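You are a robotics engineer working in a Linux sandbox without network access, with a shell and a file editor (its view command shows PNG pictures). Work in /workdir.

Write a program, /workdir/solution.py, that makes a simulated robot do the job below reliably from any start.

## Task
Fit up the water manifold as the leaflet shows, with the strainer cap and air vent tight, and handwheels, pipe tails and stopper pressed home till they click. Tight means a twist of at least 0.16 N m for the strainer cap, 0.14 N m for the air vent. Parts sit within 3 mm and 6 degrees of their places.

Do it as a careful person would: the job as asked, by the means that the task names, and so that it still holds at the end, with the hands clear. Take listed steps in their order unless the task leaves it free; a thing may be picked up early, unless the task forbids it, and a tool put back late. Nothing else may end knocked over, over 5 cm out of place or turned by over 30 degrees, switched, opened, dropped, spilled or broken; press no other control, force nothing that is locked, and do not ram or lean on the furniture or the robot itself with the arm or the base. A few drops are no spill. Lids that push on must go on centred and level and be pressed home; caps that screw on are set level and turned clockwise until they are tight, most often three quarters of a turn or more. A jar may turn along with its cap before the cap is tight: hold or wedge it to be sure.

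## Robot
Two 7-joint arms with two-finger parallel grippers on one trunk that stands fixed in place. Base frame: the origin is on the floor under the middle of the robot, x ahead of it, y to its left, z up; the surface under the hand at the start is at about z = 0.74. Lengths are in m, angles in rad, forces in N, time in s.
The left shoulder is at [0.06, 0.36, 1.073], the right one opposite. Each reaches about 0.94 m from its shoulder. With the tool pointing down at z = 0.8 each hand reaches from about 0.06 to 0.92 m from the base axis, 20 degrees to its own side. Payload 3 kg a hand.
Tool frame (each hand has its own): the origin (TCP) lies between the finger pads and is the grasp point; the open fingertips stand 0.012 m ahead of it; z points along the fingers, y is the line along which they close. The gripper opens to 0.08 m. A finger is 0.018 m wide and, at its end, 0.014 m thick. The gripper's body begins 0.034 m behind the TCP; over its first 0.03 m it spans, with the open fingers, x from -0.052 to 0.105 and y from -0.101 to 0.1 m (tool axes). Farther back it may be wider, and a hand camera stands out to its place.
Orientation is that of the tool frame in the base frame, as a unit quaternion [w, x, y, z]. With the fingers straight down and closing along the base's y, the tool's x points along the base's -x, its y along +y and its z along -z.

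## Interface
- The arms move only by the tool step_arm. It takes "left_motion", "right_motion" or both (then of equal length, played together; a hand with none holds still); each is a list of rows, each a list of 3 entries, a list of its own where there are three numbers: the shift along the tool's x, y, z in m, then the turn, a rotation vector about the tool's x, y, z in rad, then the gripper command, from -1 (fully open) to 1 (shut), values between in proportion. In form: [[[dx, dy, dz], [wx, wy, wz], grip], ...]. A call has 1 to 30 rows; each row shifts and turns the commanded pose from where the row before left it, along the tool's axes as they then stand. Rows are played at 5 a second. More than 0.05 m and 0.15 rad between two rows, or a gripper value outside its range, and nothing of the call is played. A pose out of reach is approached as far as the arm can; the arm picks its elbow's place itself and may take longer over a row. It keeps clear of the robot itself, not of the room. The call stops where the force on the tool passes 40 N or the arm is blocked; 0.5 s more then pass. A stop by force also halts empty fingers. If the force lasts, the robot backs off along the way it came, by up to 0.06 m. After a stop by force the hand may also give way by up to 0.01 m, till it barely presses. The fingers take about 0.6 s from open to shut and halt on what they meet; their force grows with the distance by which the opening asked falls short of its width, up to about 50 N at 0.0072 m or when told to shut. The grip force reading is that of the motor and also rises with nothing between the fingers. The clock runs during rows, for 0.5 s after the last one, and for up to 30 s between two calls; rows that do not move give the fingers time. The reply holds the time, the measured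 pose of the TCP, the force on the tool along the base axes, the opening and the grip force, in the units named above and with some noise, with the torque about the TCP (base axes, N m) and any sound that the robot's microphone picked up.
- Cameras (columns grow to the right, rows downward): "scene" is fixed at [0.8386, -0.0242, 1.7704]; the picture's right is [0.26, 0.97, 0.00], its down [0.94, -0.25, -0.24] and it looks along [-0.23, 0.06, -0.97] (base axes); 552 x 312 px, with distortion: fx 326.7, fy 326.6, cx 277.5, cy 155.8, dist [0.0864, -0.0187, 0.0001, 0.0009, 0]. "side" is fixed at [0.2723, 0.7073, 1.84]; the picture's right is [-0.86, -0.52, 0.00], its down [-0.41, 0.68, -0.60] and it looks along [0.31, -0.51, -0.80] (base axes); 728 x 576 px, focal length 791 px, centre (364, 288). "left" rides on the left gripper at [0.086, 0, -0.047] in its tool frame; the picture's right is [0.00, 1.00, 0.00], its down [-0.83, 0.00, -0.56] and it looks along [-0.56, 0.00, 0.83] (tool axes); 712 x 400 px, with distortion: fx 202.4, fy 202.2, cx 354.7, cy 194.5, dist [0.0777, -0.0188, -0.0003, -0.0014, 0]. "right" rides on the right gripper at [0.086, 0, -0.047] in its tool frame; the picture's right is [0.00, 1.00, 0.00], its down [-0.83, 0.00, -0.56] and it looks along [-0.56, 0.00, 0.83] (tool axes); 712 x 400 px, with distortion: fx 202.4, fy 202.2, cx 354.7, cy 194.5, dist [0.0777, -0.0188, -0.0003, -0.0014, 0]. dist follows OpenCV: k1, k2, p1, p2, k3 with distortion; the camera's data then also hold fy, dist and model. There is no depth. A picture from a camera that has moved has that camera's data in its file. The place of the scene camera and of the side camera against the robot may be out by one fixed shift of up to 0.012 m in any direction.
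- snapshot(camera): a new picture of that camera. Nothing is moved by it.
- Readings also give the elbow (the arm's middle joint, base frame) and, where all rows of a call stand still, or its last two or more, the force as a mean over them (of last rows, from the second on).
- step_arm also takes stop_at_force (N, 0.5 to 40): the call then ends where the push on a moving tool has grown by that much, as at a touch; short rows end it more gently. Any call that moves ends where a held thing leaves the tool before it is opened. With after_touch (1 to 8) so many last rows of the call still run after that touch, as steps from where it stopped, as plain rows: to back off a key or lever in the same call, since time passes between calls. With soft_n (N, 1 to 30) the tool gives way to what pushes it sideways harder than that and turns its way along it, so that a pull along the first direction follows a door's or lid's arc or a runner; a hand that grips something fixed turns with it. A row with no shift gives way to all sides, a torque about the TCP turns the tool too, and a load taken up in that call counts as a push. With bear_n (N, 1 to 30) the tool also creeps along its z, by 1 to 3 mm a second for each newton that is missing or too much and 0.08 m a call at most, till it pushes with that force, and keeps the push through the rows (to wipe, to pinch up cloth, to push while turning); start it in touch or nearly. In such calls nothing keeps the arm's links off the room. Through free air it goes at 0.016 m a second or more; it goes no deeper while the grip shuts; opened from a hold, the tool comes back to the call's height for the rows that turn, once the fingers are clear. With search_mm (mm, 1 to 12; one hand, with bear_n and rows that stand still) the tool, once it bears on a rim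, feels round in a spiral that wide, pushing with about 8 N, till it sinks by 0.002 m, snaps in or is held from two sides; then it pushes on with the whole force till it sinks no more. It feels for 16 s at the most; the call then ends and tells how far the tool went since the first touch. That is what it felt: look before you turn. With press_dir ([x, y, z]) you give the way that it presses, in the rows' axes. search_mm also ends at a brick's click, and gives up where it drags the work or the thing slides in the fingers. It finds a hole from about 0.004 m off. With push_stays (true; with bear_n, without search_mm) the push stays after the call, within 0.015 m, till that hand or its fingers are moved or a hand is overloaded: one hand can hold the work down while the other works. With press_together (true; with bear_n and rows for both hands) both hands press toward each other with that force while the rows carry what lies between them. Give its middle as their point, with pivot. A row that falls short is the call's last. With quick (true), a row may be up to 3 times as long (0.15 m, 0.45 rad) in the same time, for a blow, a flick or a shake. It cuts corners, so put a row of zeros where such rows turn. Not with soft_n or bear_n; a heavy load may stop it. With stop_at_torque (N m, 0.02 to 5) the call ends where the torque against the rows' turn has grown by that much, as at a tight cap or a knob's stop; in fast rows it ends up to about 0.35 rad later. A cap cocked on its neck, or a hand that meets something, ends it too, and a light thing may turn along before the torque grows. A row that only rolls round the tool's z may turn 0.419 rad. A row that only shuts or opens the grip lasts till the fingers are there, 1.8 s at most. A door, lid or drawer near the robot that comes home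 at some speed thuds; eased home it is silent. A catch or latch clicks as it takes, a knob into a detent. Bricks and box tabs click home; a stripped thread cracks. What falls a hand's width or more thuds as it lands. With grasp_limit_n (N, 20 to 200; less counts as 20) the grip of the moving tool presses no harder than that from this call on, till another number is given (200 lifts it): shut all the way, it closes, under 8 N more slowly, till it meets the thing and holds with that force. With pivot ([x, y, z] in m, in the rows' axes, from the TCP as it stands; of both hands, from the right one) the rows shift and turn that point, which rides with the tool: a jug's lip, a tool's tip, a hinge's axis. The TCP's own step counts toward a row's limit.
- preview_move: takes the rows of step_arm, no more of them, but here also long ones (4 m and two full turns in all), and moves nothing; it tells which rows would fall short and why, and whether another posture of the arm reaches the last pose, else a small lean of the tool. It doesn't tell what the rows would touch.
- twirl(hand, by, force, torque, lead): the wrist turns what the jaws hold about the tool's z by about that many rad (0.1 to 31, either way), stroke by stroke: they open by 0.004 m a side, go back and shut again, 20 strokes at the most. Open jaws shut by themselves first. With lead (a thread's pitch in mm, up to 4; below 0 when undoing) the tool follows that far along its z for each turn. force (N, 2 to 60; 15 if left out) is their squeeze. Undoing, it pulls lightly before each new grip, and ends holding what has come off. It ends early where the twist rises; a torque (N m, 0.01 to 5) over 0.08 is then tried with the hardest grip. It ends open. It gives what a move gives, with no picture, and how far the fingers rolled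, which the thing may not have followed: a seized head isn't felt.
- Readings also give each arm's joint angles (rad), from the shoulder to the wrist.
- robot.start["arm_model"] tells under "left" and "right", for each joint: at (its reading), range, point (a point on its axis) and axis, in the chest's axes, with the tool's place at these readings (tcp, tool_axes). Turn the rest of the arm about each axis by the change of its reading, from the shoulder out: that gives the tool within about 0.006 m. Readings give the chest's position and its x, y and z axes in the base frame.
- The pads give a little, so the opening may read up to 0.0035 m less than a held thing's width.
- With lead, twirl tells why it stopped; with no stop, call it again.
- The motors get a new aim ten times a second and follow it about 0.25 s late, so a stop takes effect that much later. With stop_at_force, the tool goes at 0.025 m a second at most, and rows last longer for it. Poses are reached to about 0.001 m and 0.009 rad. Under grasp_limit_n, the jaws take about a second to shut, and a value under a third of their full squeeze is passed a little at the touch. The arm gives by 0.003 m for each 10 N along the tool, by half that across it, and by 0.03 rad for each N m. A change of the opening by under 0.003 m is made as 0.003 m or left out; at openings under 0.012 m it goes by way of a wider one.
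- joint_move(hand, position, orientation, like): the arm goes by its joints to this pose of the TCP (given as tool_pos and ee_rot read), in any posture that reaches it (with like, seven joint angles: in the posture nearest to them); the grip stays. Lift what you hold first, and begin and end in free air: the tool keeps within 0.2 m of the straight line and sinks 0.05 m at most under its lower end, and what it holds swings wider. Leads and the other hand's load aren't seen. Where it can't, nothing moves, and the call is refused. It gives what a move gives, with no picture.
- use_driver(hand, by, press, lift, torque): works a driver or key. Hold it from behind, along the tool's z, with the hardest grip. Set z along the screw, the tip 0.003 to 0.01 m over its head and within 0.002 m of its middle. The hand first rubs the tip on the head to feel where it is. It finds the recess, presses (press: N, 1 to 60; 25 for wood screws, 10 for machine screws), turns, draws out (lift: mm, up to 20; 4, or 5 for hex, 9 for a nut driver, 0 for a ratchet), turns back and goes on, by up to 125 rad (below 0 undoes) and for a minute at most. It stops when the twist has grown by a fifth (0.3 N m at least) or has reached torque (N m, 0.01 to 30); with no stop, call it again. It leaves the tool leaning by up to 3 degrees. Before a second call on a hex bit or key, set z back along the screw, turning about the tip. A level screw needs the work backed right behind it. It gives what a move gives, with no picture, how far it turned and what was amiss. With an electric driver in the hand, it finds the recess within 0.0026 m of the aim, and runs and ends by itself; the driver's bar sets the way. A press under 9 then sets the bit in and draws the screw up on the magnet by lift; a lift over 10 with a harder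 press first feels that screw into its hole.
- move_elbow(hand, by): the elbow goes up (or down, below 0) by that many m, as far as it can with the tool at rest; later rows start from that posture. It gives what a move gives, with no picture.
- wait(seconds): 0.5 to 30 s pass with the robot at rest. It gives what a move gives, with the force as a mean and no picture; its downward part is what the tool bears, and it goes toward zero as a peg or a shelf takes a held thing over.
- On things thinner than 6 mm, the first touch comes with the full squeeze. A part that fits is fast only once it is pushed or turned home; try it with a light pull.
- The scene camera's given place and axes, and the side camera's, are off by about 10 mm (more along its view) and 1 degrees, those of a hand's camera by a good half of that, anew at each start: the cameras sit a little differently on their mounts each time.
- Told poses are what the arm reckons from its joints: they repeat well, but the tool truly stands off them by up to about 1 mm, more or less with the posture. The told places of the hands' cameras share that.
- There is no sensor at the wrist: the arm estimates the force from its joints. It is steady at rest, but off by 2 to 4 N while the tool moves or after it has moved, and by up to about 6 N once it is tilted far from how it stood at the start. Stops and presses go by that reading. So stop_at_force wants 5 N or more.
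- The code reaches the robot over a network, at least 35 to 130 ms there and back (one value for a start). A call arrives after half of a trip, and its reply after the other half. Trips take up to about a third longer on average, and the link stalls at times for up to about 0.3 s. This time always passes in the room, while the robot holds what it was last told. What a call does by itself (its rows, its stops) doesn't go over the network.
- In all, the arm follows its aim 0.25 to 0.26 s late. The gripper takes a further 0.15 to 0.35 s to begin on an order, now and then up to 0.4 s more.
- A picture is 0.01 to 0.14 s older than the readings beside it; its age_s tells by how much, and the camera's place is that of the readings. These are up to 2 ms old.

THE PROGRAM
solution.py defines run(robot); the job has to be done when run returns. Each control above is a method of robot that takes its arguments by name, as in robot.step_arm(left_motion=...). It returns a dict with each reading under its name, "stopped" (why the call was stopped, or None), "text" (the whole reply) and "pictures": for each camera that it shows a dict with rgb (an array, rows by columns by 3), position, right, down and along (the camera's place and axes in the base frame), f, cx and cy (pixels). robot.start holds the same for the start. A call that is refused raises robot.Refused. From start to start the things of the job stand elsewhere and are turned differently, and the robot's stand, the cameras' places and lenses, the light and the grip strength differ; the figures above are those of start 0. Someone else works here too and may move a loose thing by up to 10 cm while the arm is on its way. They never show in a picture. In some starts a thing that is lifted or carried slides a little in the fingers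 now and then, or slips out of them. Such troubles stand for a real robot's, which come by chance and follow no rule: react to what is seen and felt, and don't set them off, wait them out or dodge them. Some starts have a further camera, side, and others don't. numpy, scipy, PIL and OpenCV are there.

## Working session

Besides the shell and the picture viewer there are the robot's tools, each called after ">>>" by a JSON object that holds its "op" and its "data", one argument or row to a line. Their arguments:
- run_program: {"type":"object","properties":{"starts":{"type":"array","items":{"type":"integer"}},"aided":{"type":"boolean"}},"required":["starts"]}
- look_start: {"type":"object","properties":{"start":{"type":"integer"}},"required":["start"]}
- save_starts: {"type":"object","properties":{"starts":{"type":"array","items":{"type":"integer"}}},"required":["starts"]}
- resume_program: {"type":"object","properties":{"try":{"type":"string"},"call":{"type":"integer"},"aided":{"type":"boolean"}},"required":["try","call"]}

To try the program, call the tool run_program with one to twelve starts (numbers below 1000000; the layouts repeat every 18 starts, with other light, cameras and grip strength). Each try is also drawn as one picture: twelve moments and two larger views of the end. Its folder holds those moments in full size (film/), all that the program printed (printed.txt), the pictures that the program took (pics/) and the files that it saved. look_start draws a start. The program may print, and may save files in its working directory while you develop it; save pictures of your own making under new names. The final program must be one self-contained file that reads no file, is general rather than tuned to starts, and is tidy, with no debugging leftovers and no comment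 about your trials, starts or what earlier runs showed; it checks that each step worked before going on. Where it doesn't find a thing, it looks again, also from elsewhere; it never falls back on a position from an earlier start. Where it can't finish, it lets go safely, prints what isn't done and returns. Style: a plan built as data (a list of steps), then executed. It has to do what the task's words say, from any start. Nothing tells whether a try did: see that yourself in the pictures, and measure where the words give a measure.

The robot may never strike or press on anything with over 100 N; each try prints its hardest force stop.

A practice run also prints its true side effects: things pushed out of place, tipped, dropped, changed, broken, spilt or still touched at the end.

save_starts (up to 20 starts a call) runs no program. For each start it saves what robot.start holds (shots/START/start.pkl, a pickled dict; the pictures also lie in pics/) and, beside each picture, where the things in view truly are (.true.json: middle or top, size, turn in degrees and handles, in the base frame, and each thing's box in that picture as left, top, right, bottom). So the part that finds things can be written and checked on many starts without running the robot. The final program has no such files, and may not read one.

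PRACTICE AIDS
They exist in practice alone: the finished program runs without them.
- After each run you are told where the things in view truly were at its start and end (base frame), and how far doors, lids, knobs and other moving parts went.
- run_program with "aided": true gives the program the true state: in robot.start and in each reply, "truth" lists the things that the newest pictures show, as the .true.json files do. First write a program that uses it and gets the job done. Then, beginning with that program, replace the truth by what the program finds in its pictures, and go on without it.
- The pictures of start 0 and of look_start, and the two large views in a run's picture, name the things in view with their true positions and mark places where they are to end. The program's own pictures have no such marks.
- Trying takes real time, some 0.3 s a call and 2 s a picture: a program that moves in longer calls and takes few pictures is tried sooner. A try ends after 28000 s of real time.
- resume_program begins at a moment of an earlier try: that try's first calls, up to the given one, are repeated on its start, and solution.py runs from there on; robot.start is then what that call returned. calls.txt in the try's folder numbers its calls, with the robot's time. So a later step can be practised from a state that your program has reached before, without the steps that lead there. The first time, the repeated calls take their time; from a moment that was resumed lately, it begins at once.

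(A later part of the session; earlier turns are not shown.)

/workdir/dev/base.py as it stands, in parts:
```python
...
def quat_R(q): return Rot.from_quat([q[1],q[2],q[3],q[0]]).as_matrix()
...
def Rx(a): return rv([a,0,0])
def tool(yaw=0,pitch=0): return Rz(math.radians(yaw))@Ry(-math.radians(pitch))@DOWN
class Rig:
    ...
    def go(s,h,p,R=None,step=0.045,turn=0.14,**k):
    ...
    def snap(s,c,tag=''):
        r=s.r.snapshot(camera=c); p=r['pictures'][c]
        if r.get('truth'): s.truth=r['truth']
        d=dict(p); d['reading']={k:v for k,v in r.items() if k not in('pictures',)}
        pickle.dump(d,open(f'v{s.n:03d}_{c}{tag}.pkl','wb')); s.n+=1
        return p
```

>>> {"op": "run_program", "data": {
  "starts": [0],
  "aided": true
}}

```text
start 0: the program ran to its end; ended at 39 s after 32 calls; force stops 0; side effects: none; picture: runs/002_start0/film.png
truly, at the start (base frame, m): water manifold middle [0.77, -0.012, 0.776], turned 98.0 degrees; strainer middle [0.808, 0.264, 0.776], turned -117.0 degrees; strainer cap middle [0.731, 0.248, 0.763], turned -21.0 degrees; air vent middle [0.64, 0.332, 0.762], turned -91.0 degrees; handwheel middle [0.858, 0.231, 0.761], turned -133.0 degrees; pipe tail middle [0.755, -0.39, 0.798], turned -90.0 degrees; handwheel middle [0.722, 0.345, 0.761], turned 88.0 degrees; pipe tail middle [0.675, -0.26, 0.798], turned -90.0 degrees; handwheel middle [0.653, 0.381, 0.761], turned -148.0 degrees; pipe tail middle [0.755, -0.26, 0.798], turned -90.0 degrees; handwheel middle [0.823, 0.32, 0.761], turned -47.0 degrees; blanking stopper middle [0.693, -0.358, 0.758], turned 12.0 degrees; pipe board middle [0.755, -0.32, 0.752], turned -90.0 degrees; valve parts board middle [0.755, 0.315, 0.744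], turned -96.0 degrees; leaflet middle [1.008, -0.002, 0.873], turned -90.0 degrees
truly, at the end (base frame, m): water manifold middle [0.77, -0.012, 0.776], turned 98.0 degrees; strainer middle [0.808, 0.264, 0.776], turned -117.0 degrees; strainer cap middle [0.731, 0.248, 0.763], turned -21.0 degrees; air vent middle [0.64, 0.332, 0.762], turned -91.0 degrees; handwheel middle [0.858, 0.231, 0.761], turned -133.0 degrees; pipe tail middle [0.755, -0.39, 0.798], turned -90.0 degrees; handwheel middle [0.722, 0.345, 0.761], turned 88.0 degrees; pipe tail middle [0.675, -0.26, 0.798], turned -90.0 degrees; handwheel middle [0.653, 0.381, 0.761], turned -148.0 degrees; pipe tail middle [0.755, -0.26, 0.798], turned -90.0 degrees; handwheel middle [0.823, 0.32, 0.761], turned -47.0 degrees; blanking stopper middle [0.693, -0.358, 0.758], turned 12.0 degrees; pipe board middle [0.755, -0.32, 0.752], turned -90.0 degrees; valve parts board middle [0.755, 0.315, 0.744], turned -96.0 degrees; orange work t-shirt middle [0.712, -0.618, 0.784], its own corners (two of the hem, then the upper outer ends) [[0.72, -0.712, 0.743], [0.694, -0.608, 0.742], [0.841, -0.699, 0.752], [0.653, -0.687, 0.741]], the middle of its top edge [0.744, -0.508, 0.745], 12% lying open
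truly, parts that move: snapper wheel stem slides from 0 (shut) to 4 (open) mm: -0 at the start, -0 to -0 on the way, -0 at the end
t_moment: [0.06, -0.06, -0.02]
right_opening: 0.0801
right_finger_force: 0.1
right_joint angles: [0.258, 0.333, 0.086, 1.714, -0.031, 1.094, 0.354]
right_elbow: [0.2329, -0.307, 1.3449]
left joints allow a turn about the tool's z of: [3.491, -2.269]
chest position: [-0.0001, 0.0001, 1.073]
chest axes: [[1.0, 0.0, 0.0], [0.0, 1.0, 0.0], [0.0, 0.0, 1.0]]
dict_keys(['stopped', 'text', 'time', 'left_tool_pos', 'left_ee_rot', 'left_contact_force', 'left_moment', 'left_opening', 'left_finger_force', 'left_joint angles', 'left_elbow', 'right_tool_pos', 'right_ee_rot', 'right_contact_force', 'right_moment', 'right_opening', 'right_finger_force', 'right_joint angles', 'right_elbow', "left joints allow a turn about the tool's z of", 'chest position', 'chest axes', 'truth', 'pictures'])
taken
dict_keys(['stopped', 'text', 'taken', 'truth', 'pictures'])
right go [ 0.87 -0.13  0.95] err [0.1 0.1 0.8] [-0.1   0.2  -0.21] t 5.0 F [1.0, -3.3, -3.3] []
right go [ 0.94 -0.13  1.05] err [-0.6  0.2 -0.3] [ 0.25 -0.16  0.26] t 7.2 F [0.8, -3.6, -4.4] []
right go [0.87 0.   0.95] err [ 0.4 -0.4  0. ] [ 0.15 -0.41  0.06] t 8.7 F [1.1, -3.3, -3.0] []
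right go [0.94 0.   1.05] err [-26.4   0.1 -37.2] [-0.26  0.2  -0.01] t 10.8 F [1.6, -4.7, -2.5] []
right go [0.87 0.1  0.95] err [ 23.6 -60.   36.7] [-0.1   0.31  0.05] t 13.2 F [1.0, -4.3, -2.3] []
right go [0.94 0.1  1.05] err [-46.4 -59.2 -61.5] [-0.36  0.2   0.04] t 14.1 F [1.4, -4.6, -3.4] []
right go [ 0.7 -0.1  1. ] err [ 0.2  0.1 -0.7] [0.   0.11 0.  ] t 17.4 F [-0.4, 0.9, -1.9] []
right go [ 0.78 -0.12  0.86] err [-0.6 -0.1  1.3] [0.   0.11 0.  ] t 19.5 F [0.7, -0.8, -0.3] []
right go [0.78 0.   0.86] err [ 0.1 -0.3 -0.4] [0.   0.11 0.  ] t 21.7 F [-0.6, 0.4, -0.5] []
right go [0.78 0.1  0.86] err [  0.3 -94.   -0.1] [-0.11 -0.23  0.  ] t 22.8 F [-0.2, 0.2, -0.9] []
right go [0.7  0.   0.84] err [-0.1  0.3 -1.1] [ 0.22 -0.02 -0.06] t 25.6 F [-0.2, -1.3, -1.7] []
right go [ 0.7 -0.1  1. ] err [-0.2  0.  -0.4] [-0.23 -0.11  0.  ] t 27.4 F [-0.1, 0.3, -0.6] []
right go [ 0.7  -0.36  0.89] err [-0.7  0.6  2. ] [ 0.11  0.   -0.11] t 30.1 F [-0.4, -0.2, -1.6] []
left go [0.68 0.33 0.81] err [-0.9  0.2 -0.3] [ 0.11 -0.11  0.34] t 33.3 F [-0.6, -0.2, 1.0] []
left go [0.68 0.33 0.85] err [-0.6  0.6  0.5] [-0.11  0.23 -0.34] t 34.3 F [-0.9, -0.7, 0.4] []
left go [0.8  0.27 0.84] err [-0.4 -1.8 -0.4] [0.   0.11 0.34] t 35.9 F [-1.0, 0.0, 1.0] []
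left go [0.7 0.3 1. ] err [ 0.6  0.4 -0.1] [0.11 0.11 0.23] t 38.5 F [-0.7, -0.5, 0.3] []
```

```bash
cd /workdir; ls runs/002_start0 runs/002_start0/pics; cat runs/002_start0/calls.txt | cut -c1-200 | head -12; head -c 5000 runs/002_start0/printed.txt | tail -c 1800; python3 -c "
import cv2,glob,numpy as np
fs=sorted(glob.glob('runs/002_start0/pics/*.png')); print(fs)
"
```

```text
runs/002_start0:
calls.txt
film
film.png
pics
printed.txt
solution.py
v000_right.pkl
v001_right.pkl
v002_right.pkl
v003_right.pkl
v004_right.pkl
v005_right.pkl
v006_right.pkl
v007_right.pkl
v008_right.pkl
v009_right.pkl
v010_right.pkl
v011_left.pkl
v012_left.pkl

runs/002_start0/pics:
000_left.json
000_left.png
000_right.json
000_right.png
000_scene.json
000_scene.png
000_side.json
000_side.png
002_left.json
002_left.png
005_right.json
005_right.png
007_right.json
007_right.png
009_right.json
009_right.png
012_right.json
012_right.png
014_right.json
014_right.png
016_right.json
016_right.png
020_right.json
020_right.png
022_right.json
022_right.png
025_right.json
025_right.png
027_right.json
027_right.png
031_right.json
031_right.png
033_left.json
033_left.png
037_left.json
037_left.png
1 2.0 s step_arm
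2 2.1 s snapshot
3 5.0 s step_arm
4 5.2 s snapshot
5 7.2 s step_arm
6 7.3 s snapshot
7 8.7 s step_arm
8 8.9 s snapshot
9 10.8 s step_arm
10 11.1 s snapshot
11 13.2 s step_arm
12 13.3 s snapshot
, 0.354]
right_elbow: [0.2329, -0.307, 1.3449]
left joints allow a turn about the tool's z of: [3.491, -2.269]
chest position: [-0.0001, 0.0001, 1.073]
chest axes: [[1.0, 0.0, 0.0], [0.0, 1.0, 0.0], [0.0, 0.0, 1.0]]
dict_keys(['stopped', 'text', 'time', 'left_tool_pos', 'left_ee_rot', 'left_contact_force', 'left_moment', 'left_opening', 'left_finger_force', 'left_joint angles', 'left_elbow', 'right_tool_pos', 'right_ee_rot', 'right_contact_force', 'right_moment', 'right_opening', 'right_finger_force', 'right_joint angles', 'right_elbow', "left joints allow a turn about the tool's z of", 'chest position', 'chest axes', 'truth', 'pictures'])
taken
dict_keys(['stopped', 'text', 'taken', 'truth', 'pictures'])
right go [ 0.87 -0.13  0.95] err [0.1 0.1 0.8] [-0.1   0.2  -0.21] t 5.0 F [1.0, -3.3, -3.3] []
right go [ 0.94 -0.13  1.05] err [-0.6  0.2 -0.3] [ 0.25 -0.16  0.26] t 7.2 F [0.8, -3.6, -4.4] []
right go [0.87 0.   0.95] err [ 0.4 -0.4  0. ] [ 0.15 -0.41  0.06] t 8.7 F [1.1, -3.3, -3.0] []
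right go [0.94 0.   1.05] err [-26.4   0.1 -37.2] [-0.26  0.2  -0.01] t 10.8 F [1.6, -4.7, -2.5] []
right go [0.87 0.1  0.95] err [ 23.6 -60.   36.7] [-0.1   0.31  0.05] t 13.2 F [1.0, -4.3, -2.3] []
right go [0.94 0.1  1.05] err [-46.4 -59.2 -61.5] [-0.36  0.2   0.04] t 14.1 F [1.4, -4.6, -3.4] []
right go [ 0.7 -0.1  1. ] err [ 0.2  0.1 -0.7] [0.   0.11 0.  ] t 17.4 F [-0.4, 0.9, -1.9] []
right go [ 0.78 -0.12  0.86] err [-0.6 -0.1  1.3] [0.   0.11 0.  ] t 19.5 F [0.7, -0.8, -0.3] []
right go [0.78 0.   0.86] err [ 0.1 -0.3 -0.4] [0.   0.11 0.  ] t 21.7 F [-0.6, 0.4, -0.5] []
right go [0.78 0.1  0.86] err [  0.3 -94.   -0.1] [-0.11 -0.23  0.  ] t 22.8 F [-0.2, 0.2, -0.9] []
right go [0.7  0.   0.84] err [-0.1  0.3 -1.1] [ 0.22 -0.02 -0.06] t 25.6 F [-0.2, -1.3, -1.7] []
right go [ ['runs/002_start0/pics/000_left.png', 'runs/002_start0/pics/000_right.png', 'runs/002_start0/pics/000_scene.png', 'runs/002_start0/pics/000_side.png', 'runs/002_start0/pics/002_left.png', 'runs/002_start0/pics/005_right.png', 'runs/002_start0/pics/007_right.png', 'runs/002_start0/pics/009_right.png', 'runs/002_start0/pics/012_right.png', 'runs/002_start0/pics/014_right.png', 'runs/002_start0/pics/016_right.png', 'runs/002_start0/pics/020_right.png', 'runs/002_start0/pics/022_right.png', 'runs/002_start0/pics/025_right.png', 'runs/002_start0/pics/027_right.png', 'runs/002_start0/pics/031_right.png', 'runs/002_start0/pics/033_left.png', 'runs/002_start0/pics/037_left.png']
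```

```bash
cd /workdir; cat > dev/mont.py <<'EOF'
import sys,cv2,numpy as np
# usage: mont.py out cols scale rot files...
out,cols,sc,rot=sys.argv[1],int(sys.argv[2]),float(sys.argv[3]),int(sys.argv[4])
ims=[]
for f in sys.argv[5:]:
    crop=None
    if '@' in f: f,c=f.split('@'); crop=list(map(int,c.split(',')))
    a=cv2.imread(f)
    if crop: a=a[crop[1]:crop[3],crop[0]:crop[2]]
    if rot: a=a[::-1,::-1].copy()
    a=cv2.resize(a,None,fx=sc,fy=sc,interpolation=cv2.INTER_CUBIC if sc>=1 else cv2.INTER_AREA)
    cv2.putText(a,f.split('/')[-1][:-4],(3,14),0,0.5,(0,0,255),1); ims.append(a)
H=max(a.shape[0] for a in ims);W=max(a.shape[1] for a in ims)
ims=[np.pad(a,((0,H-a.shape[0]),(0,W-a.shape[1]),(0,0))) for a in ims]
while len(ims)%cols: ims.append(np.zeros_like(ims[0]))
cv2.imwrite(out,np.vstack([np.hstack(ims[i:i+cols]) for i in range(0,len(ims),cols)]))
EOF
P=runs/002_start0/pics; python3 dev/mont.py tmp/a.png 2 1.4 1 $P/005_right.png $P/007_right.png $P/009_right.png $P/012_right.png;  python3 dev/mont.py tmp/b.png 2 1.4 1 $P/022_right.png $P/025_right.png $P/027_right.png $P/031_right.png $P/033_left.png $P/037_left.png
```

```text
(no output)
```

View /workdir/tmp/a.png

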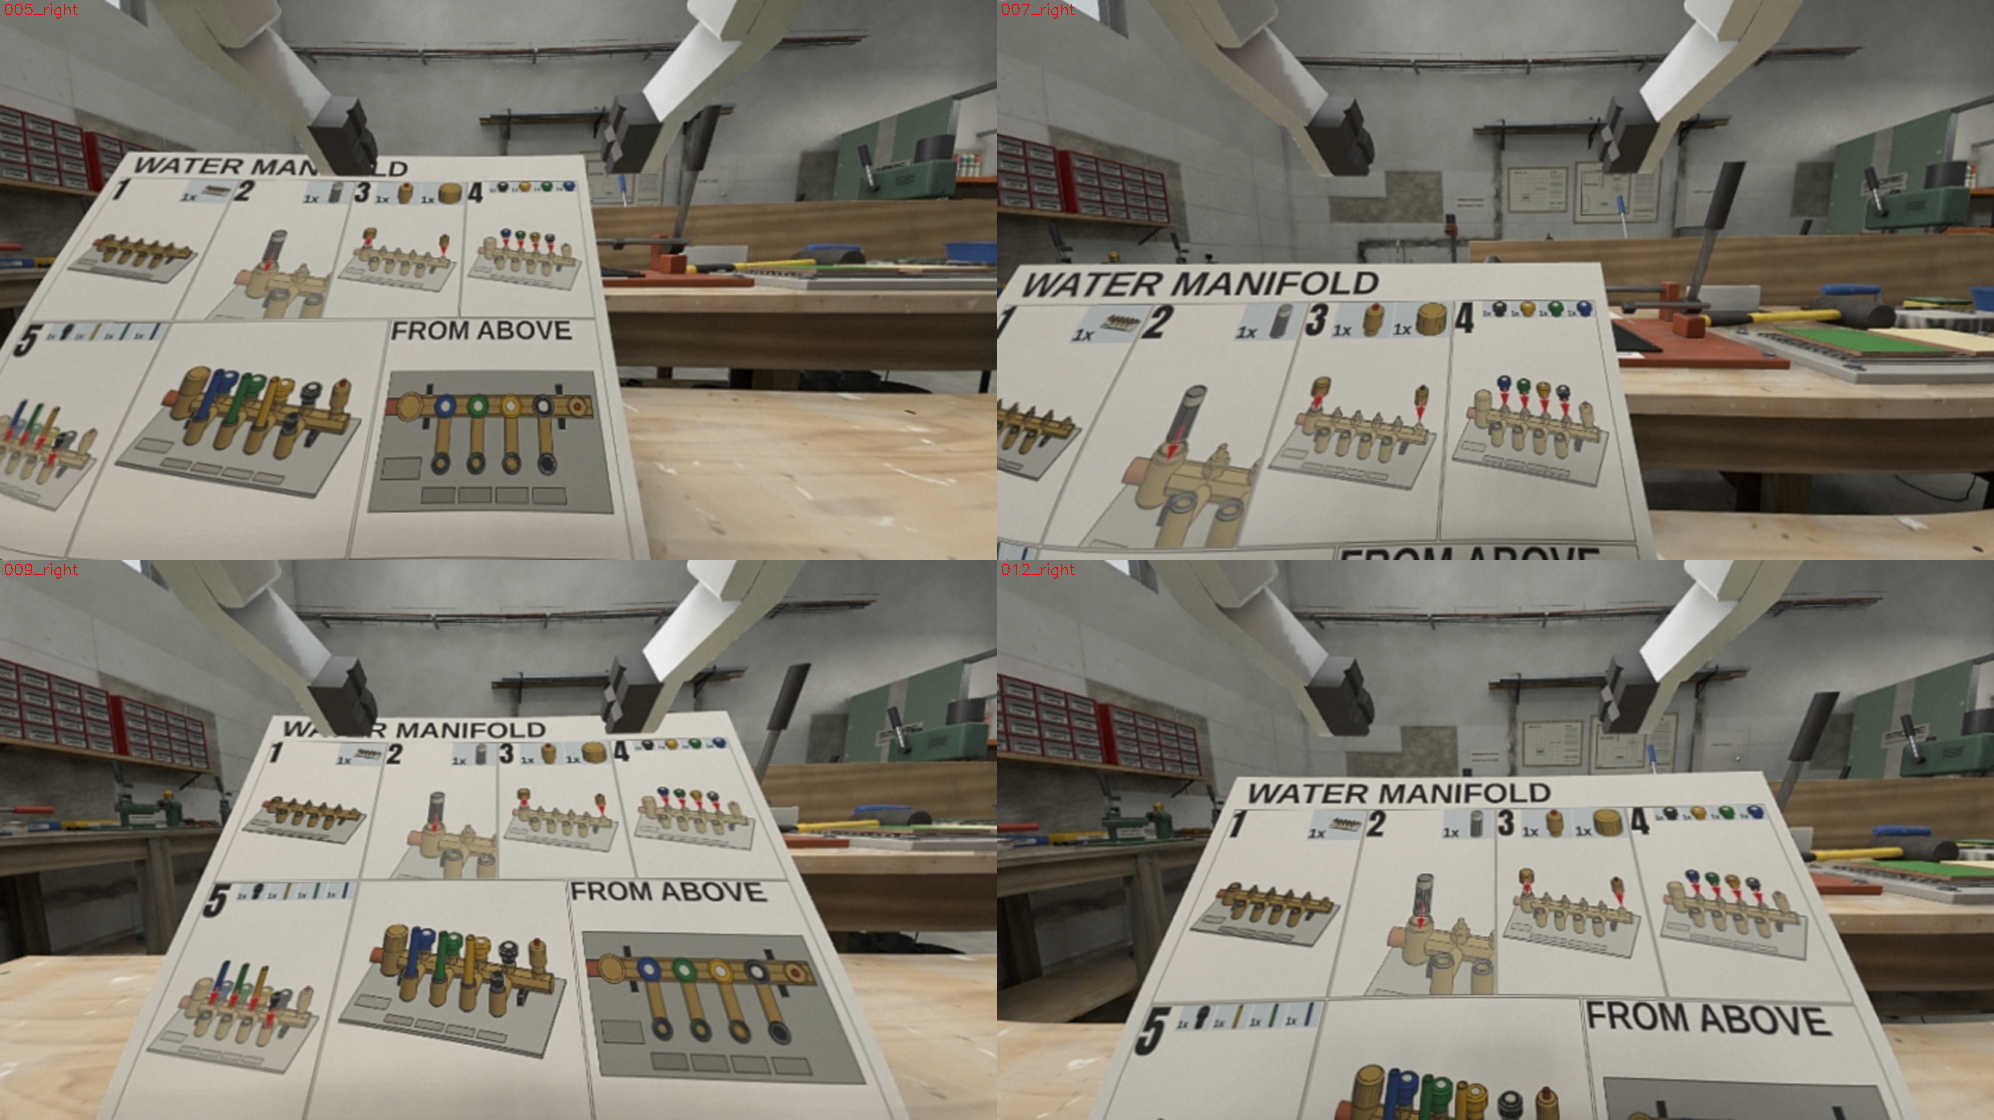

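View /workdir/tmp/b.png

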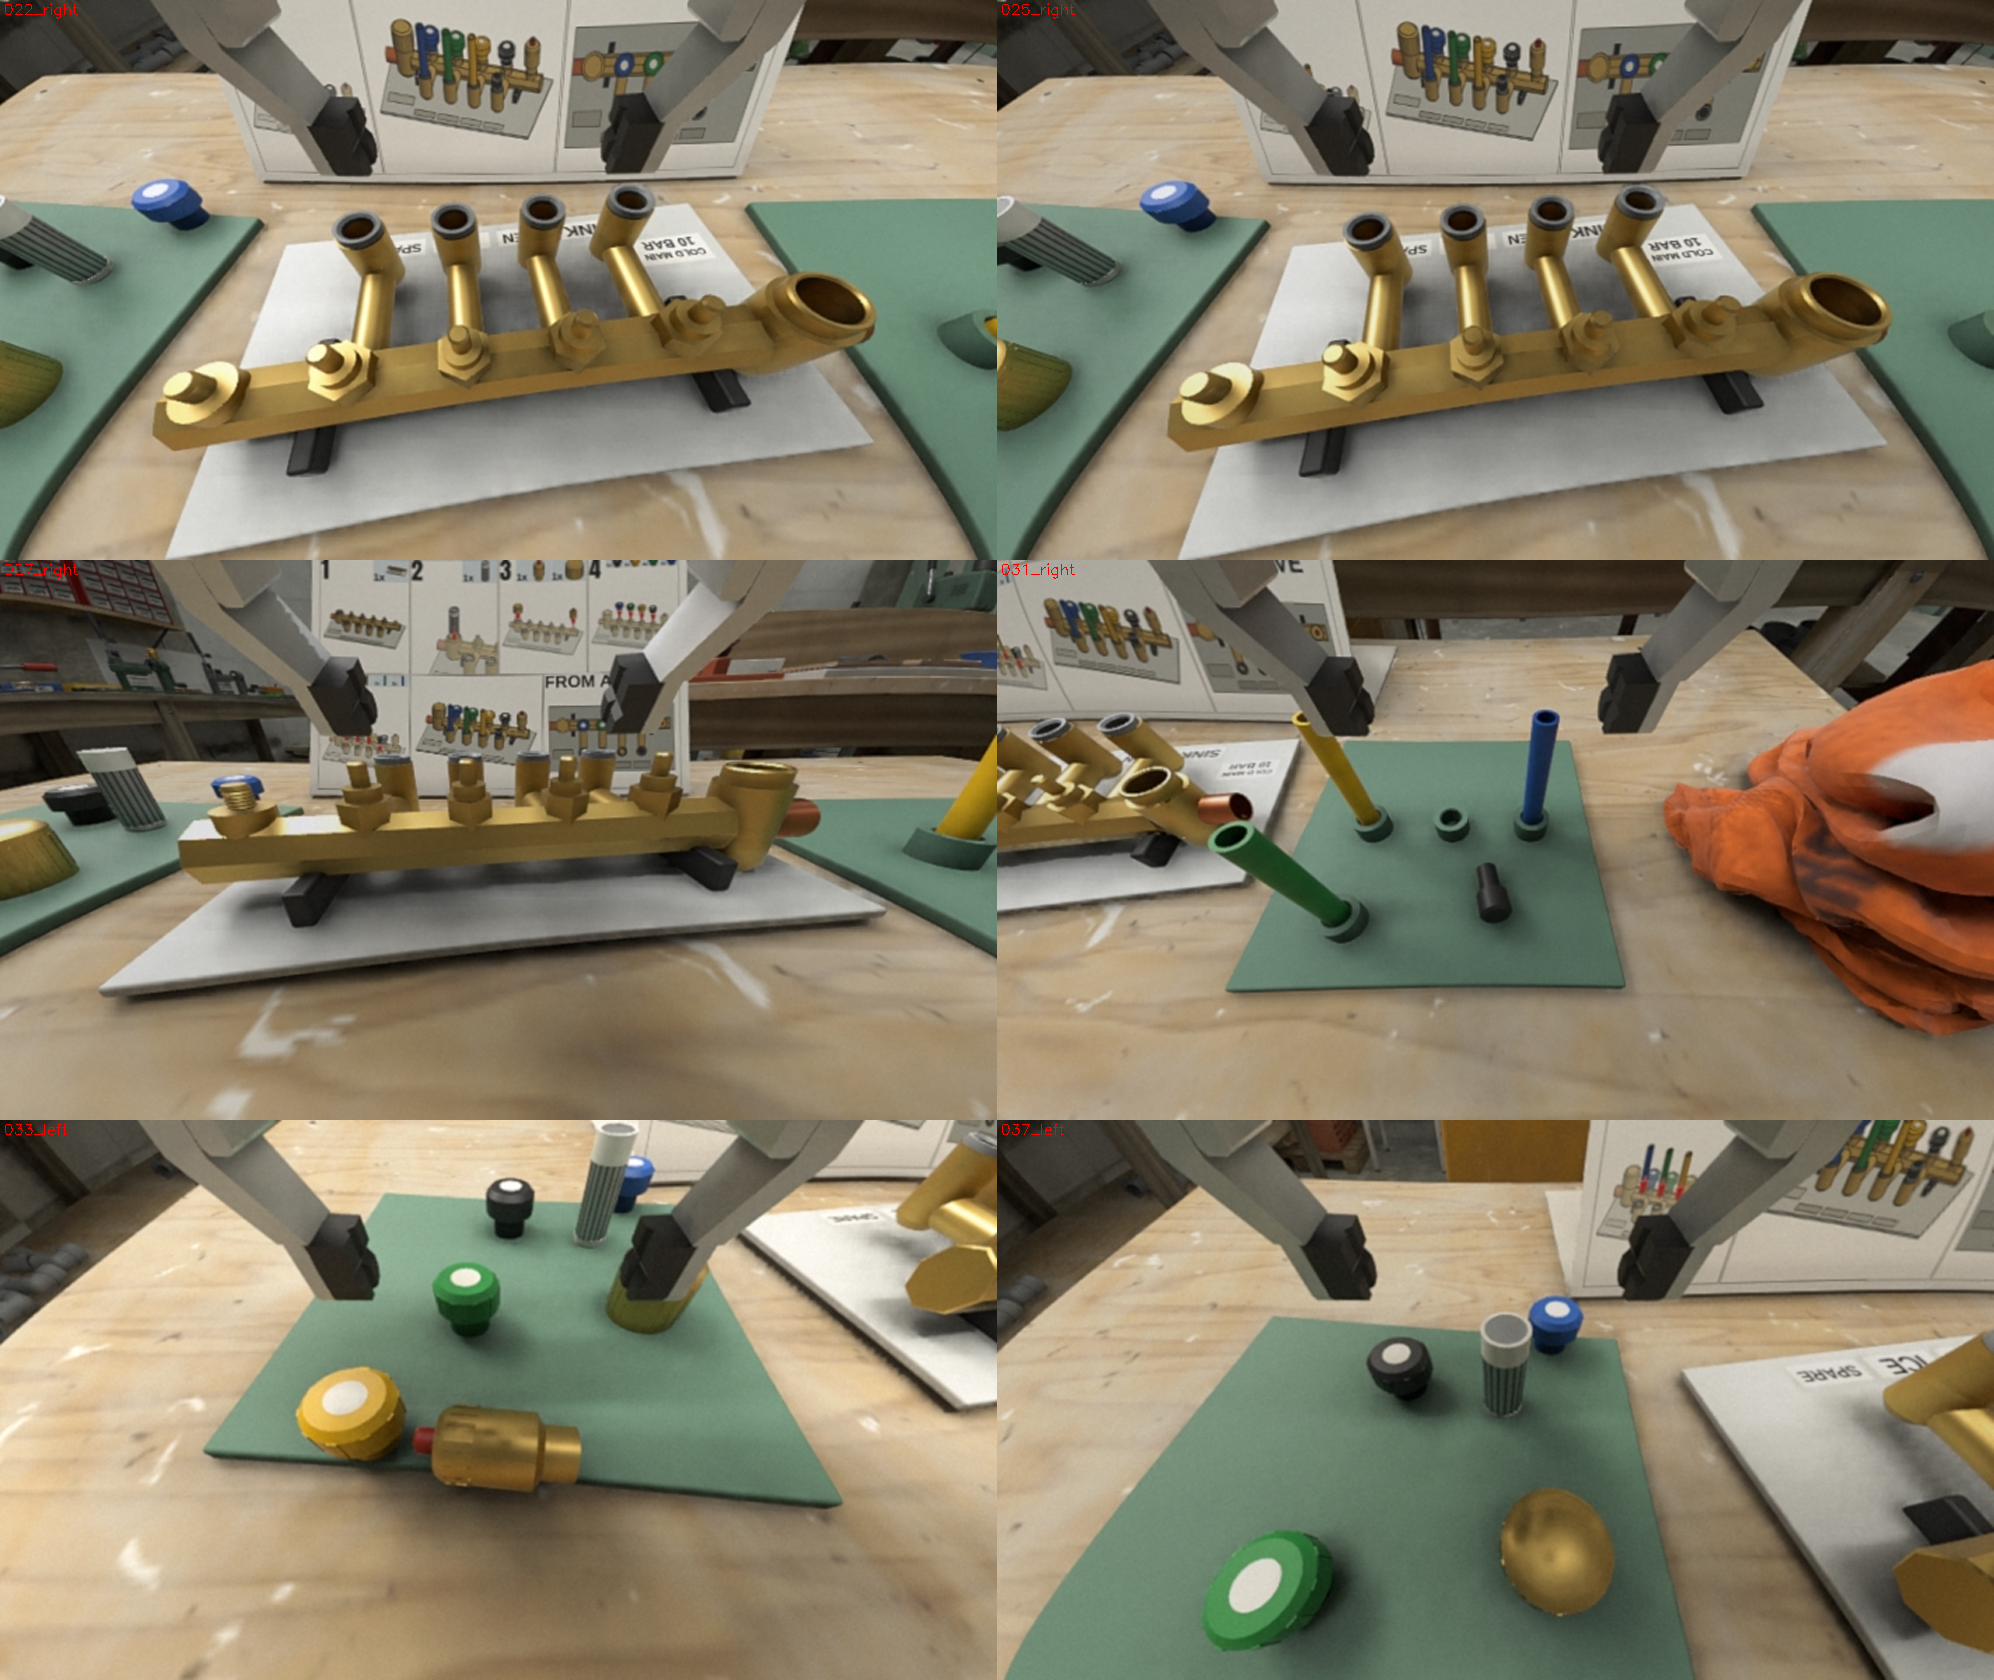

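```bash
cd /workdir; cat > tmp/x.py <<'EOF'
import sys; sys.path.insert(0,'dev')
from base import *
import json,glob
np.set_printoptions(precision=4,suppress=True,linewidth=200)
tiles=[]
for s in range(18):
    d=pickle.load(open(f'shots/{s}/start.pkl','rb'))
    T={}
    for f in glob.glob(f'shots/{s}/pics/*.true.json'):
        for t in json.load(open(f))['things']: T[t['name']]=t
    for h in ('left','right'):
        p=d['pictures'][h]; R=quat_R(d[h+'_ee_rot']); t=np.array(d[h+'_tool_pos'])
        print(s,h,R.T@(p['position']-t),R.T@p['along'],p['f'],p['fy'],p['cx'],p['cy'],p['dist'],p['rgb'].mean((0,1)).round(0),T['water manifold']['foot_top_z'],d['chest position'])
    m=T['water manifold']['centre']
    # rectify the leaflet plane from the best camera
    c=np.array(T['leaflet']['centre']) if 'leaflet' in T else np.array([T['valve parts board']['centre'][0]+0.26,T['valve parts board']['centre'][1]-0.31,0.873])
    u,v=np.meshgrid(np.linspace(0.05,-0.3,300),np.linspace(0.03,-0.2,200))
    P=c+u[...,None]*np.array([0,1,0])+v[...,None]*np.array([0.57,0,0.82])
    row=[]
    for cam in ('right','scene'):
        p=d['pictures'][cam]; Rc=np.array([p['right'],p['down'],p['along']]); X=(P-p['position'])@Rc.T
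        uv,_=cv2.projectPoints(X.reshape(-1,3),np.zeros(3),np.zeros(3),np.array([[p['f'],0,p['cx']],[0,p.get('fy',p['f']),p['cy']],[0,0,1]]),np.array(p.get('dist',[0,0,0,0,0]),float))
        uv=uv.reshape(200,300,2).astype(np.float32)
        row.append(cv2.remap(p['rgb'],uv[...,0],uv[...,1],cv2.INTER_CUBIC)[...,::-1])
    tiles.append(np.hstack(row))
cv2.imwrite('tmp/a.png',np.vstack([np.hstack(tiles[i:i+3]) for i in range(0,18,3)]))
EOF
python3 tmp/x.py | cut -c1-220 | awk 'NR<=14'; python3 tmp/x.py | awk '{print $(NF-4),$(NF-3),$(NF-2),$(NF-1),$NF}' | sort | uniq -c | head -20
```

```text
0 left [ 0.0866  0.0006 -0.0474] [-0.5606 -0.0007  0.8281] 202.4 202.2 354.7 194.5 [ 0.0777 -0.0188 -0.0003 -0.0014  0.    ] [142. 132. 109.] [0.74, 0.813] [-0.0001, 0.0001, 1.073]
0 right [ 0.0853  0.0003 -0.047 ] [-0.5621  0.      0.8271] 202.4 202.2 354.7 194.5 [ 0.0777 -0.0188 -0.0003 -0.0014  0.    ] [141. 131. 110.] [0.74, 0.813] [-0.0001, 0.0001, 1.073]
1 left [ 0.0851 -0.0003 -0.0475] [-0.5611 -0.0011  0.8277] 202.4 202.2 354.7 194.5 [ 0.0777 -0.0188 -0.0003 -0.0014  0.    ] [157. 146. 119.] [0.74, 0.813] [-0.0002, -0.0, 1.0732]
1 right [ 0.086  -0.0003 -0.0471] [-0.5605 -0.0013  0.8282] 202.4 202.2 354.7 194.5 [ 0.0777 -0.0188 -0.0003 -0.0014  0.    ] [143. 131. 109.] [0.74, 0.813] [-0.0002, -0.0, 1.0732]
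2 left [ 0.0847 -0.0003 -0.0473] [-0.5627  0.0015  0.8267] 202.4 202.2 354.7 194.5 [ 0.0777 -0.0188 -0.0003 -0.0014  0.    ] [117. 110.  94.] [0.74, 0.813] [-0.0001, -0.0001, 1.0729]
2 right [ 0.0861 -0.0008 -0.0467] [-0.5628  0.0003  0.8266] 202.4 202.2 354.7 194.5 [ 0.0777 -0.0188 -0.0003 -0.0014  0.    ] [143. 130. 112.] [0.74, 0.813] [-0.0001, -0.0001, 1.0729]
3 left [ 0.0853  0.0003 -0.0476] [-0.5618  0.0012  0.8272] 202.4 202.2 354.7 194.5 [ 0.0777 -0.0188 -0.0003 -0.0014  0.    ] [126. 116.  98.] [0.74, 0.813] [0.0001, 0.0002, 1.0731]
3 right [ 0.0857 -0.0008 -0.0467] [-0.562   0.0017  0.8271] 202.4 202.2 354.7 194.5 [ 0.0777 -0.0188 -0.0003 -0.0014  0.    ] [145. 131. 109.] [0.74, 0.813] [0.0001, 0.0002, 1.0731]
4 left [ 0.0865  0.0009 -0.0475] [-0.5639  0.0013  0.8259] 202.4 202.2 354.7 194.5 [ 0.0777 -0.0188 -0.0003 -0.0014  0.    ] [166. 163. 140.] [0.74, 0.813] [-0.0, -0.0, 1.073]
4 right [ 0.0851  0.0006 -0.0468] [-0.5628 -0.      0.8266] 202.4 202.2 354.7 194.5 [ 0.0777 -0.0188 -0.0003 -0.0014  0.    ] [153. 145. 122.] [0.74, 0.813] [-0.0, -0.0, 1.073]
5 left [ 0.0848  0.0009 -0.0474] [-0.563   0.0004  0.8264] 202.4 202.2 354.7 194.5 [ 0.0777 -0.0188 -0.0003 -0.0014  0.    ] [176. 165. 141.] [0.74, 0.813] [-0.0001, 0.0001, 1.0729]
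5 right [ 0.0851 -0.0006 -0.047 ] [-0.5636  0.0004  0.826 ] 202.4 202.2 354.7 194.5 [ 0.0777 -0.0188 -0.0003 -0.0014  0.    ] [160. 150. 134.] [0.74, 0.813] [-0.0001, 0.0001, 1.0729]
6 left [ 0.0848 -0.0002 -0.0473] [-0.5633  0.0016  0.8262] 202.4 202.2 354.7 194.5 [ 0.0777 -0.0188 -0.0003 -0.0014  0.    ] [128. 124. 108.] [0.74, 0.813] [0.0, -0.0, 1.073]
6 right [ 0.086  -0.0006 -0.0469] [-0.5625  0.0002  0.8268] 202.4 202.2 354.7 194.5 [ 0.0777 -0.0188 -0.0003 -0.0014  0.    ] [135. 127. 110.] [0.74, 0.813] [0.0, -0.0, 1.073]
      2 [0.74, 0.813] [-0.0, -0.0, 1.073]
      2 [0.74, 0.813] [-0.0, -0.0001, 1.0729]
      2 [0.74, 0.813] [-0.0001, -0.0, 1.073]
      2 [0.74, 0.813] [-0.0001, -0.0001, 1.0729]
      2 [0.74, 0.813] [-0.0001, -0.0002, 1.0731]
      2 [0.74, 0.813] [-0.0001, 0.0001, 1.0729]
      2 [0.74, 0.813] [-0.0001, 0.0001, 1.073]
      2 [0.74, 0.813] [-0.0002, -0.0, 1.0732]
      2 [0.74, 0.813] [0.0, -0.0, 1.073]
      2 [0.74, 0.813] [0.0, -0.0001, 1.0729]
      2 [0.74, 0.813] [0.0, 0.0, 1.0731]
      2 [0.74, 0.813] [0.0, 0.0001, 1.0728]
      2 [0.74, 0.813] [0.0001, -0.0001, 1.0731]
      2 [0.74, 0.813] [0.0001, 0.0002, 1.0731]
      2 [0.74, 0.813] [0.0001, 0.0002, 1.073]
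      2 [0.74, 0.813] [0.0002, -0.0, 1.0729]
      2 [0.74, 0.813] [0.0002, 0.0, 1.0728]
      2 [0.74, 0.813] [0.0002, 0.0001, 1.073]
```

View /workdir/tmp/a.png

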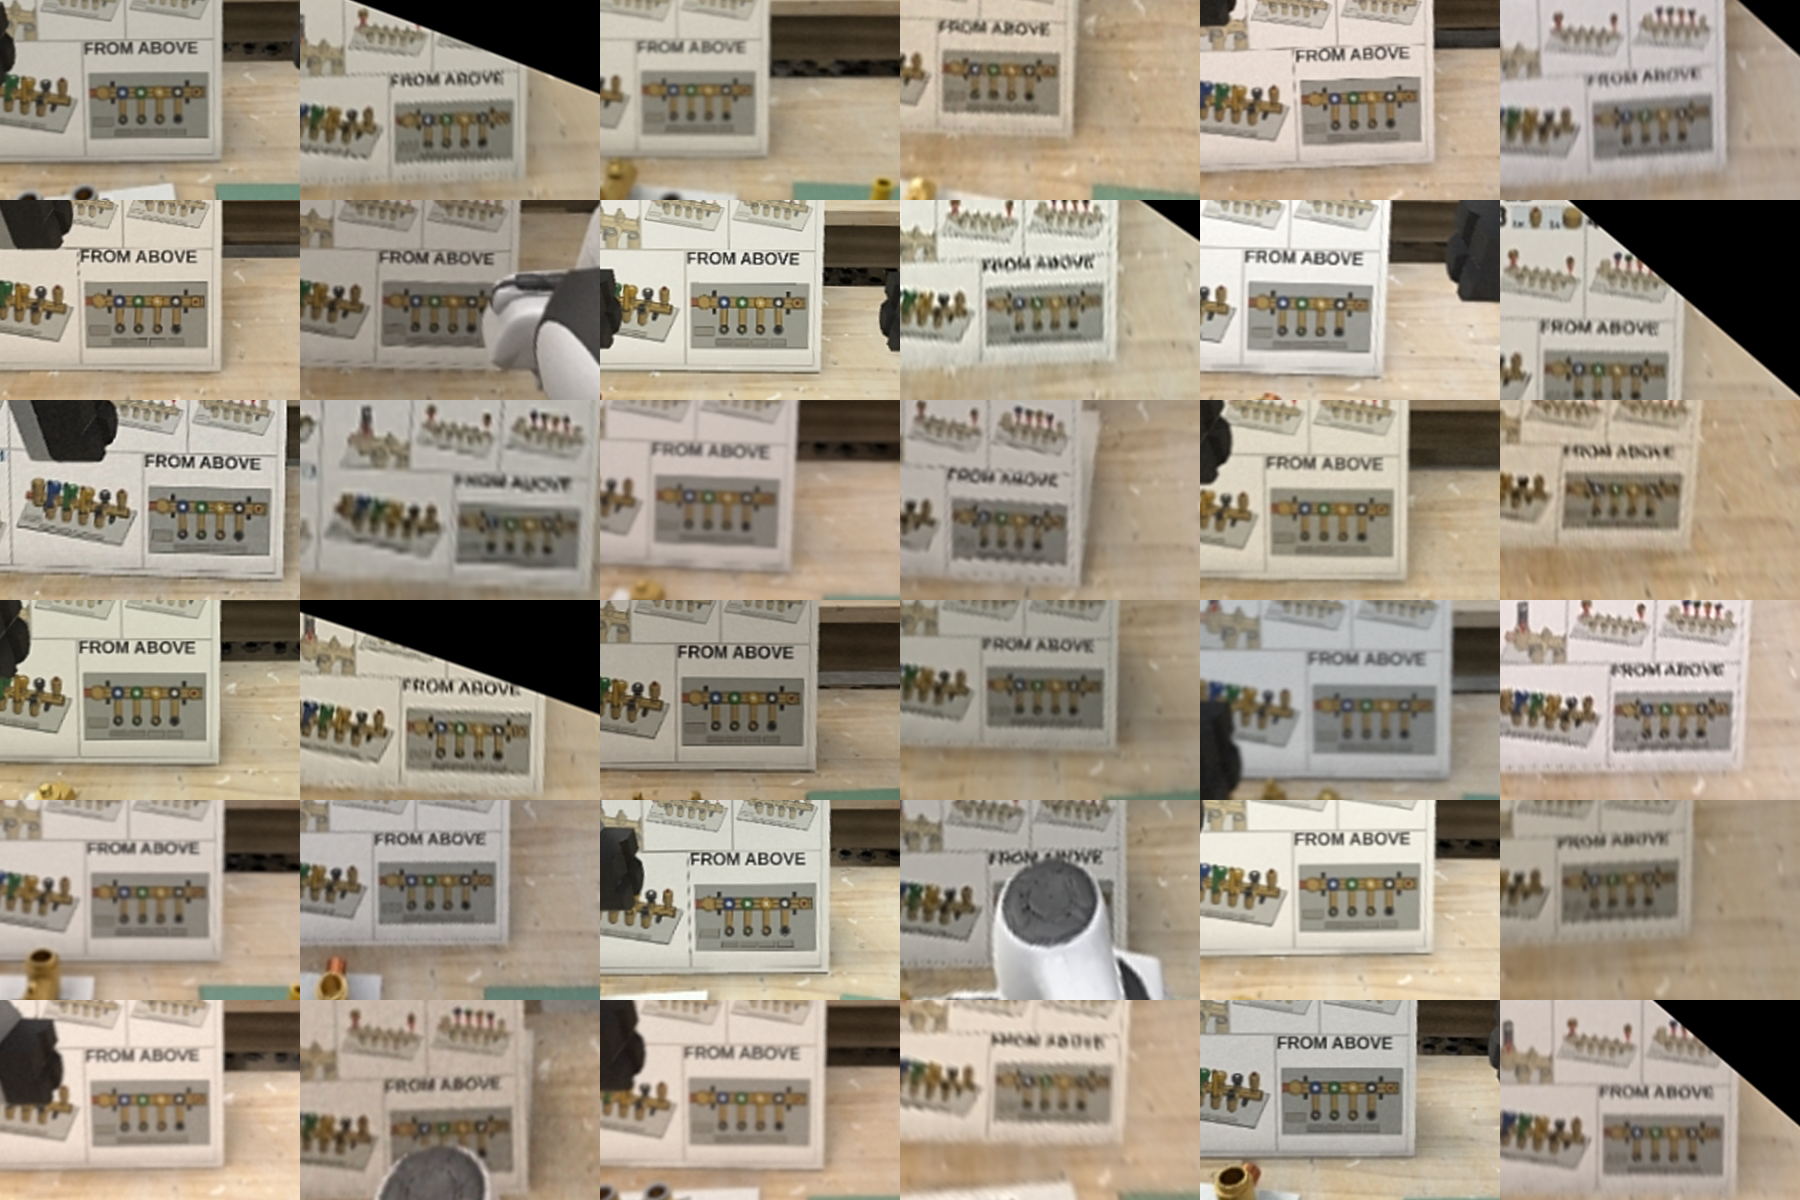

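```bash
cd /workdir; cat > dev/e2.py <<'EOF'
def run(robot):
    g=Rig(robot)
    print(robot.preview_move(left_motion=[[[-0.5,0,0],[0,0,0],-1]])['text'])
    print(robot.preview_move(left_motion=[[[0,0,0],[0,0,3.0],-1],[[0,0,0],[0,0,1.0],-1]]))
    g.go('right',[0.5,-0.45,1.05],tool())
    for h,c,home in (('left',np.array([0.50,0.22,0]),[0.5,0.45,1.05]),('right',np.array([0.48,-0.3,0]),[0.5,-0.45,1.05])):
        for yaw,pitch,roll,z in ((0,0,0,0.95),(0,-30,0,0.92),(70,-20,0,0.92),(70,10,0,0.9),(-70,-20,0,0.92),(-70,10,0,0.9),(0,-10,25,0.92),(0,-10,-25,0.92)):
            g.go(h,c+[0,0,z],tool(yaw,pitch)@Rx(math.radians(roll))); g.snap(h,'_cal')
        g.go(h,home,tool())
    m=np.array([0.623,-0.066,0])
    h='right'
    g.go(h,m+[0,0,0.95],tool())
    for d,yaw,pitch in (([0.05,0,0.9],0,-34),([0.03,-0.09,0.85],0,-20),([0.03,0,0.85],0,-20),([0.03,0.09,0.85],0,-20),([-0.05,0.09,0.85],0,25),([-0.05,0,0.85],0,25),([-0.05,-0.09,0.85],0,25),
                        ([0,-0.12,0.86],70,20),([0,0.0,0.86],90,0),([0,0.1,0.86],90,0)):
        g.go(h,m+d,tool(yaw,pitch)); g.snap(h,'_man')
    g.go(h,m+[0,0,1.0],tool(60))
    g.go(h,[0.6,-0.40,0.9],tool(0,10)); g.snap(h,'_pb')
    g.go(h,[0.73,-0.415,0.88],tool(0,0)); g.snap(h,'_pb')
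    g.go(h,[0.73,-0.415,0.87],tool(90,0)); g.snap(h,'_pb')
    g.go(h,[0.73,-0.415,0.87],tool(-60,0)); g.snap(h,'_pb')
    g.go(h,[0.5,-0.45,1.05],tool())
    h='left'
    g.go(h,m+[0,0.1,0.95],tool(-60))
    for d,yaw,pitch in (([0,0.12,0.86],-80,20),([0,0.0,0.86],-90,0),([0.0,0.1,0.86],-140,0),([0.0,0.05,0.86],-180,0)):
        g.go(h,m+d,tool(yaw,pitch)); g.snap(h,'_man')
    g.go(h,m+[0,0.1,0.95],tool(-90))
    for p,yaw,pitch in (([0.567,0.235,0.80],0,0),([0.567,0.235,0.80],-90,0),([0.567,0.235,0.80],0,35),([0.664,0.319,0.83],0,0),([0.664,0.319,0.83],0,35),([0.664,0.319,0.83],-90,10),
                        ([0.763,0.245,0.83],-90,10),([0.763,0.245,0.82],0,30),([0.824,0.19,0.81],0,10),([0.824,0.19,0.81],-80,10),([0.824,0.19,0.85],-40,10),([0.822,0.439,0.84],0,0),([0.822,0.439,0.79],0,0),([0.822,0.439,0.79],0,35)):
        g.go(h,p,tool(yaw,pitch)); g.snap(h,'_part')
    g.go(h,[0.6,0.3,1.1],tool())
    # look at the left hand with the right camera
    g.go('right',[0.55,-0.22,1.12],tool(90,56))
    for yaw in (0,-45,-90,-135,-180):
        g.go('left',[0.55,0.12,0.98],tool(yaw)); g.snap('right','_hand')
    g.go('left',[0.55,0.12,1.0],tool(-90))
    g.go('left',[0.55,0.0,1.03],tool(-90,90)); g.snap('right','_hand')
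    g.go('left',[0.55,0.3,1.1],tool())
EOF
cat dev/base.py dev/e2.py > solution.py
```

```text
(no output)
```

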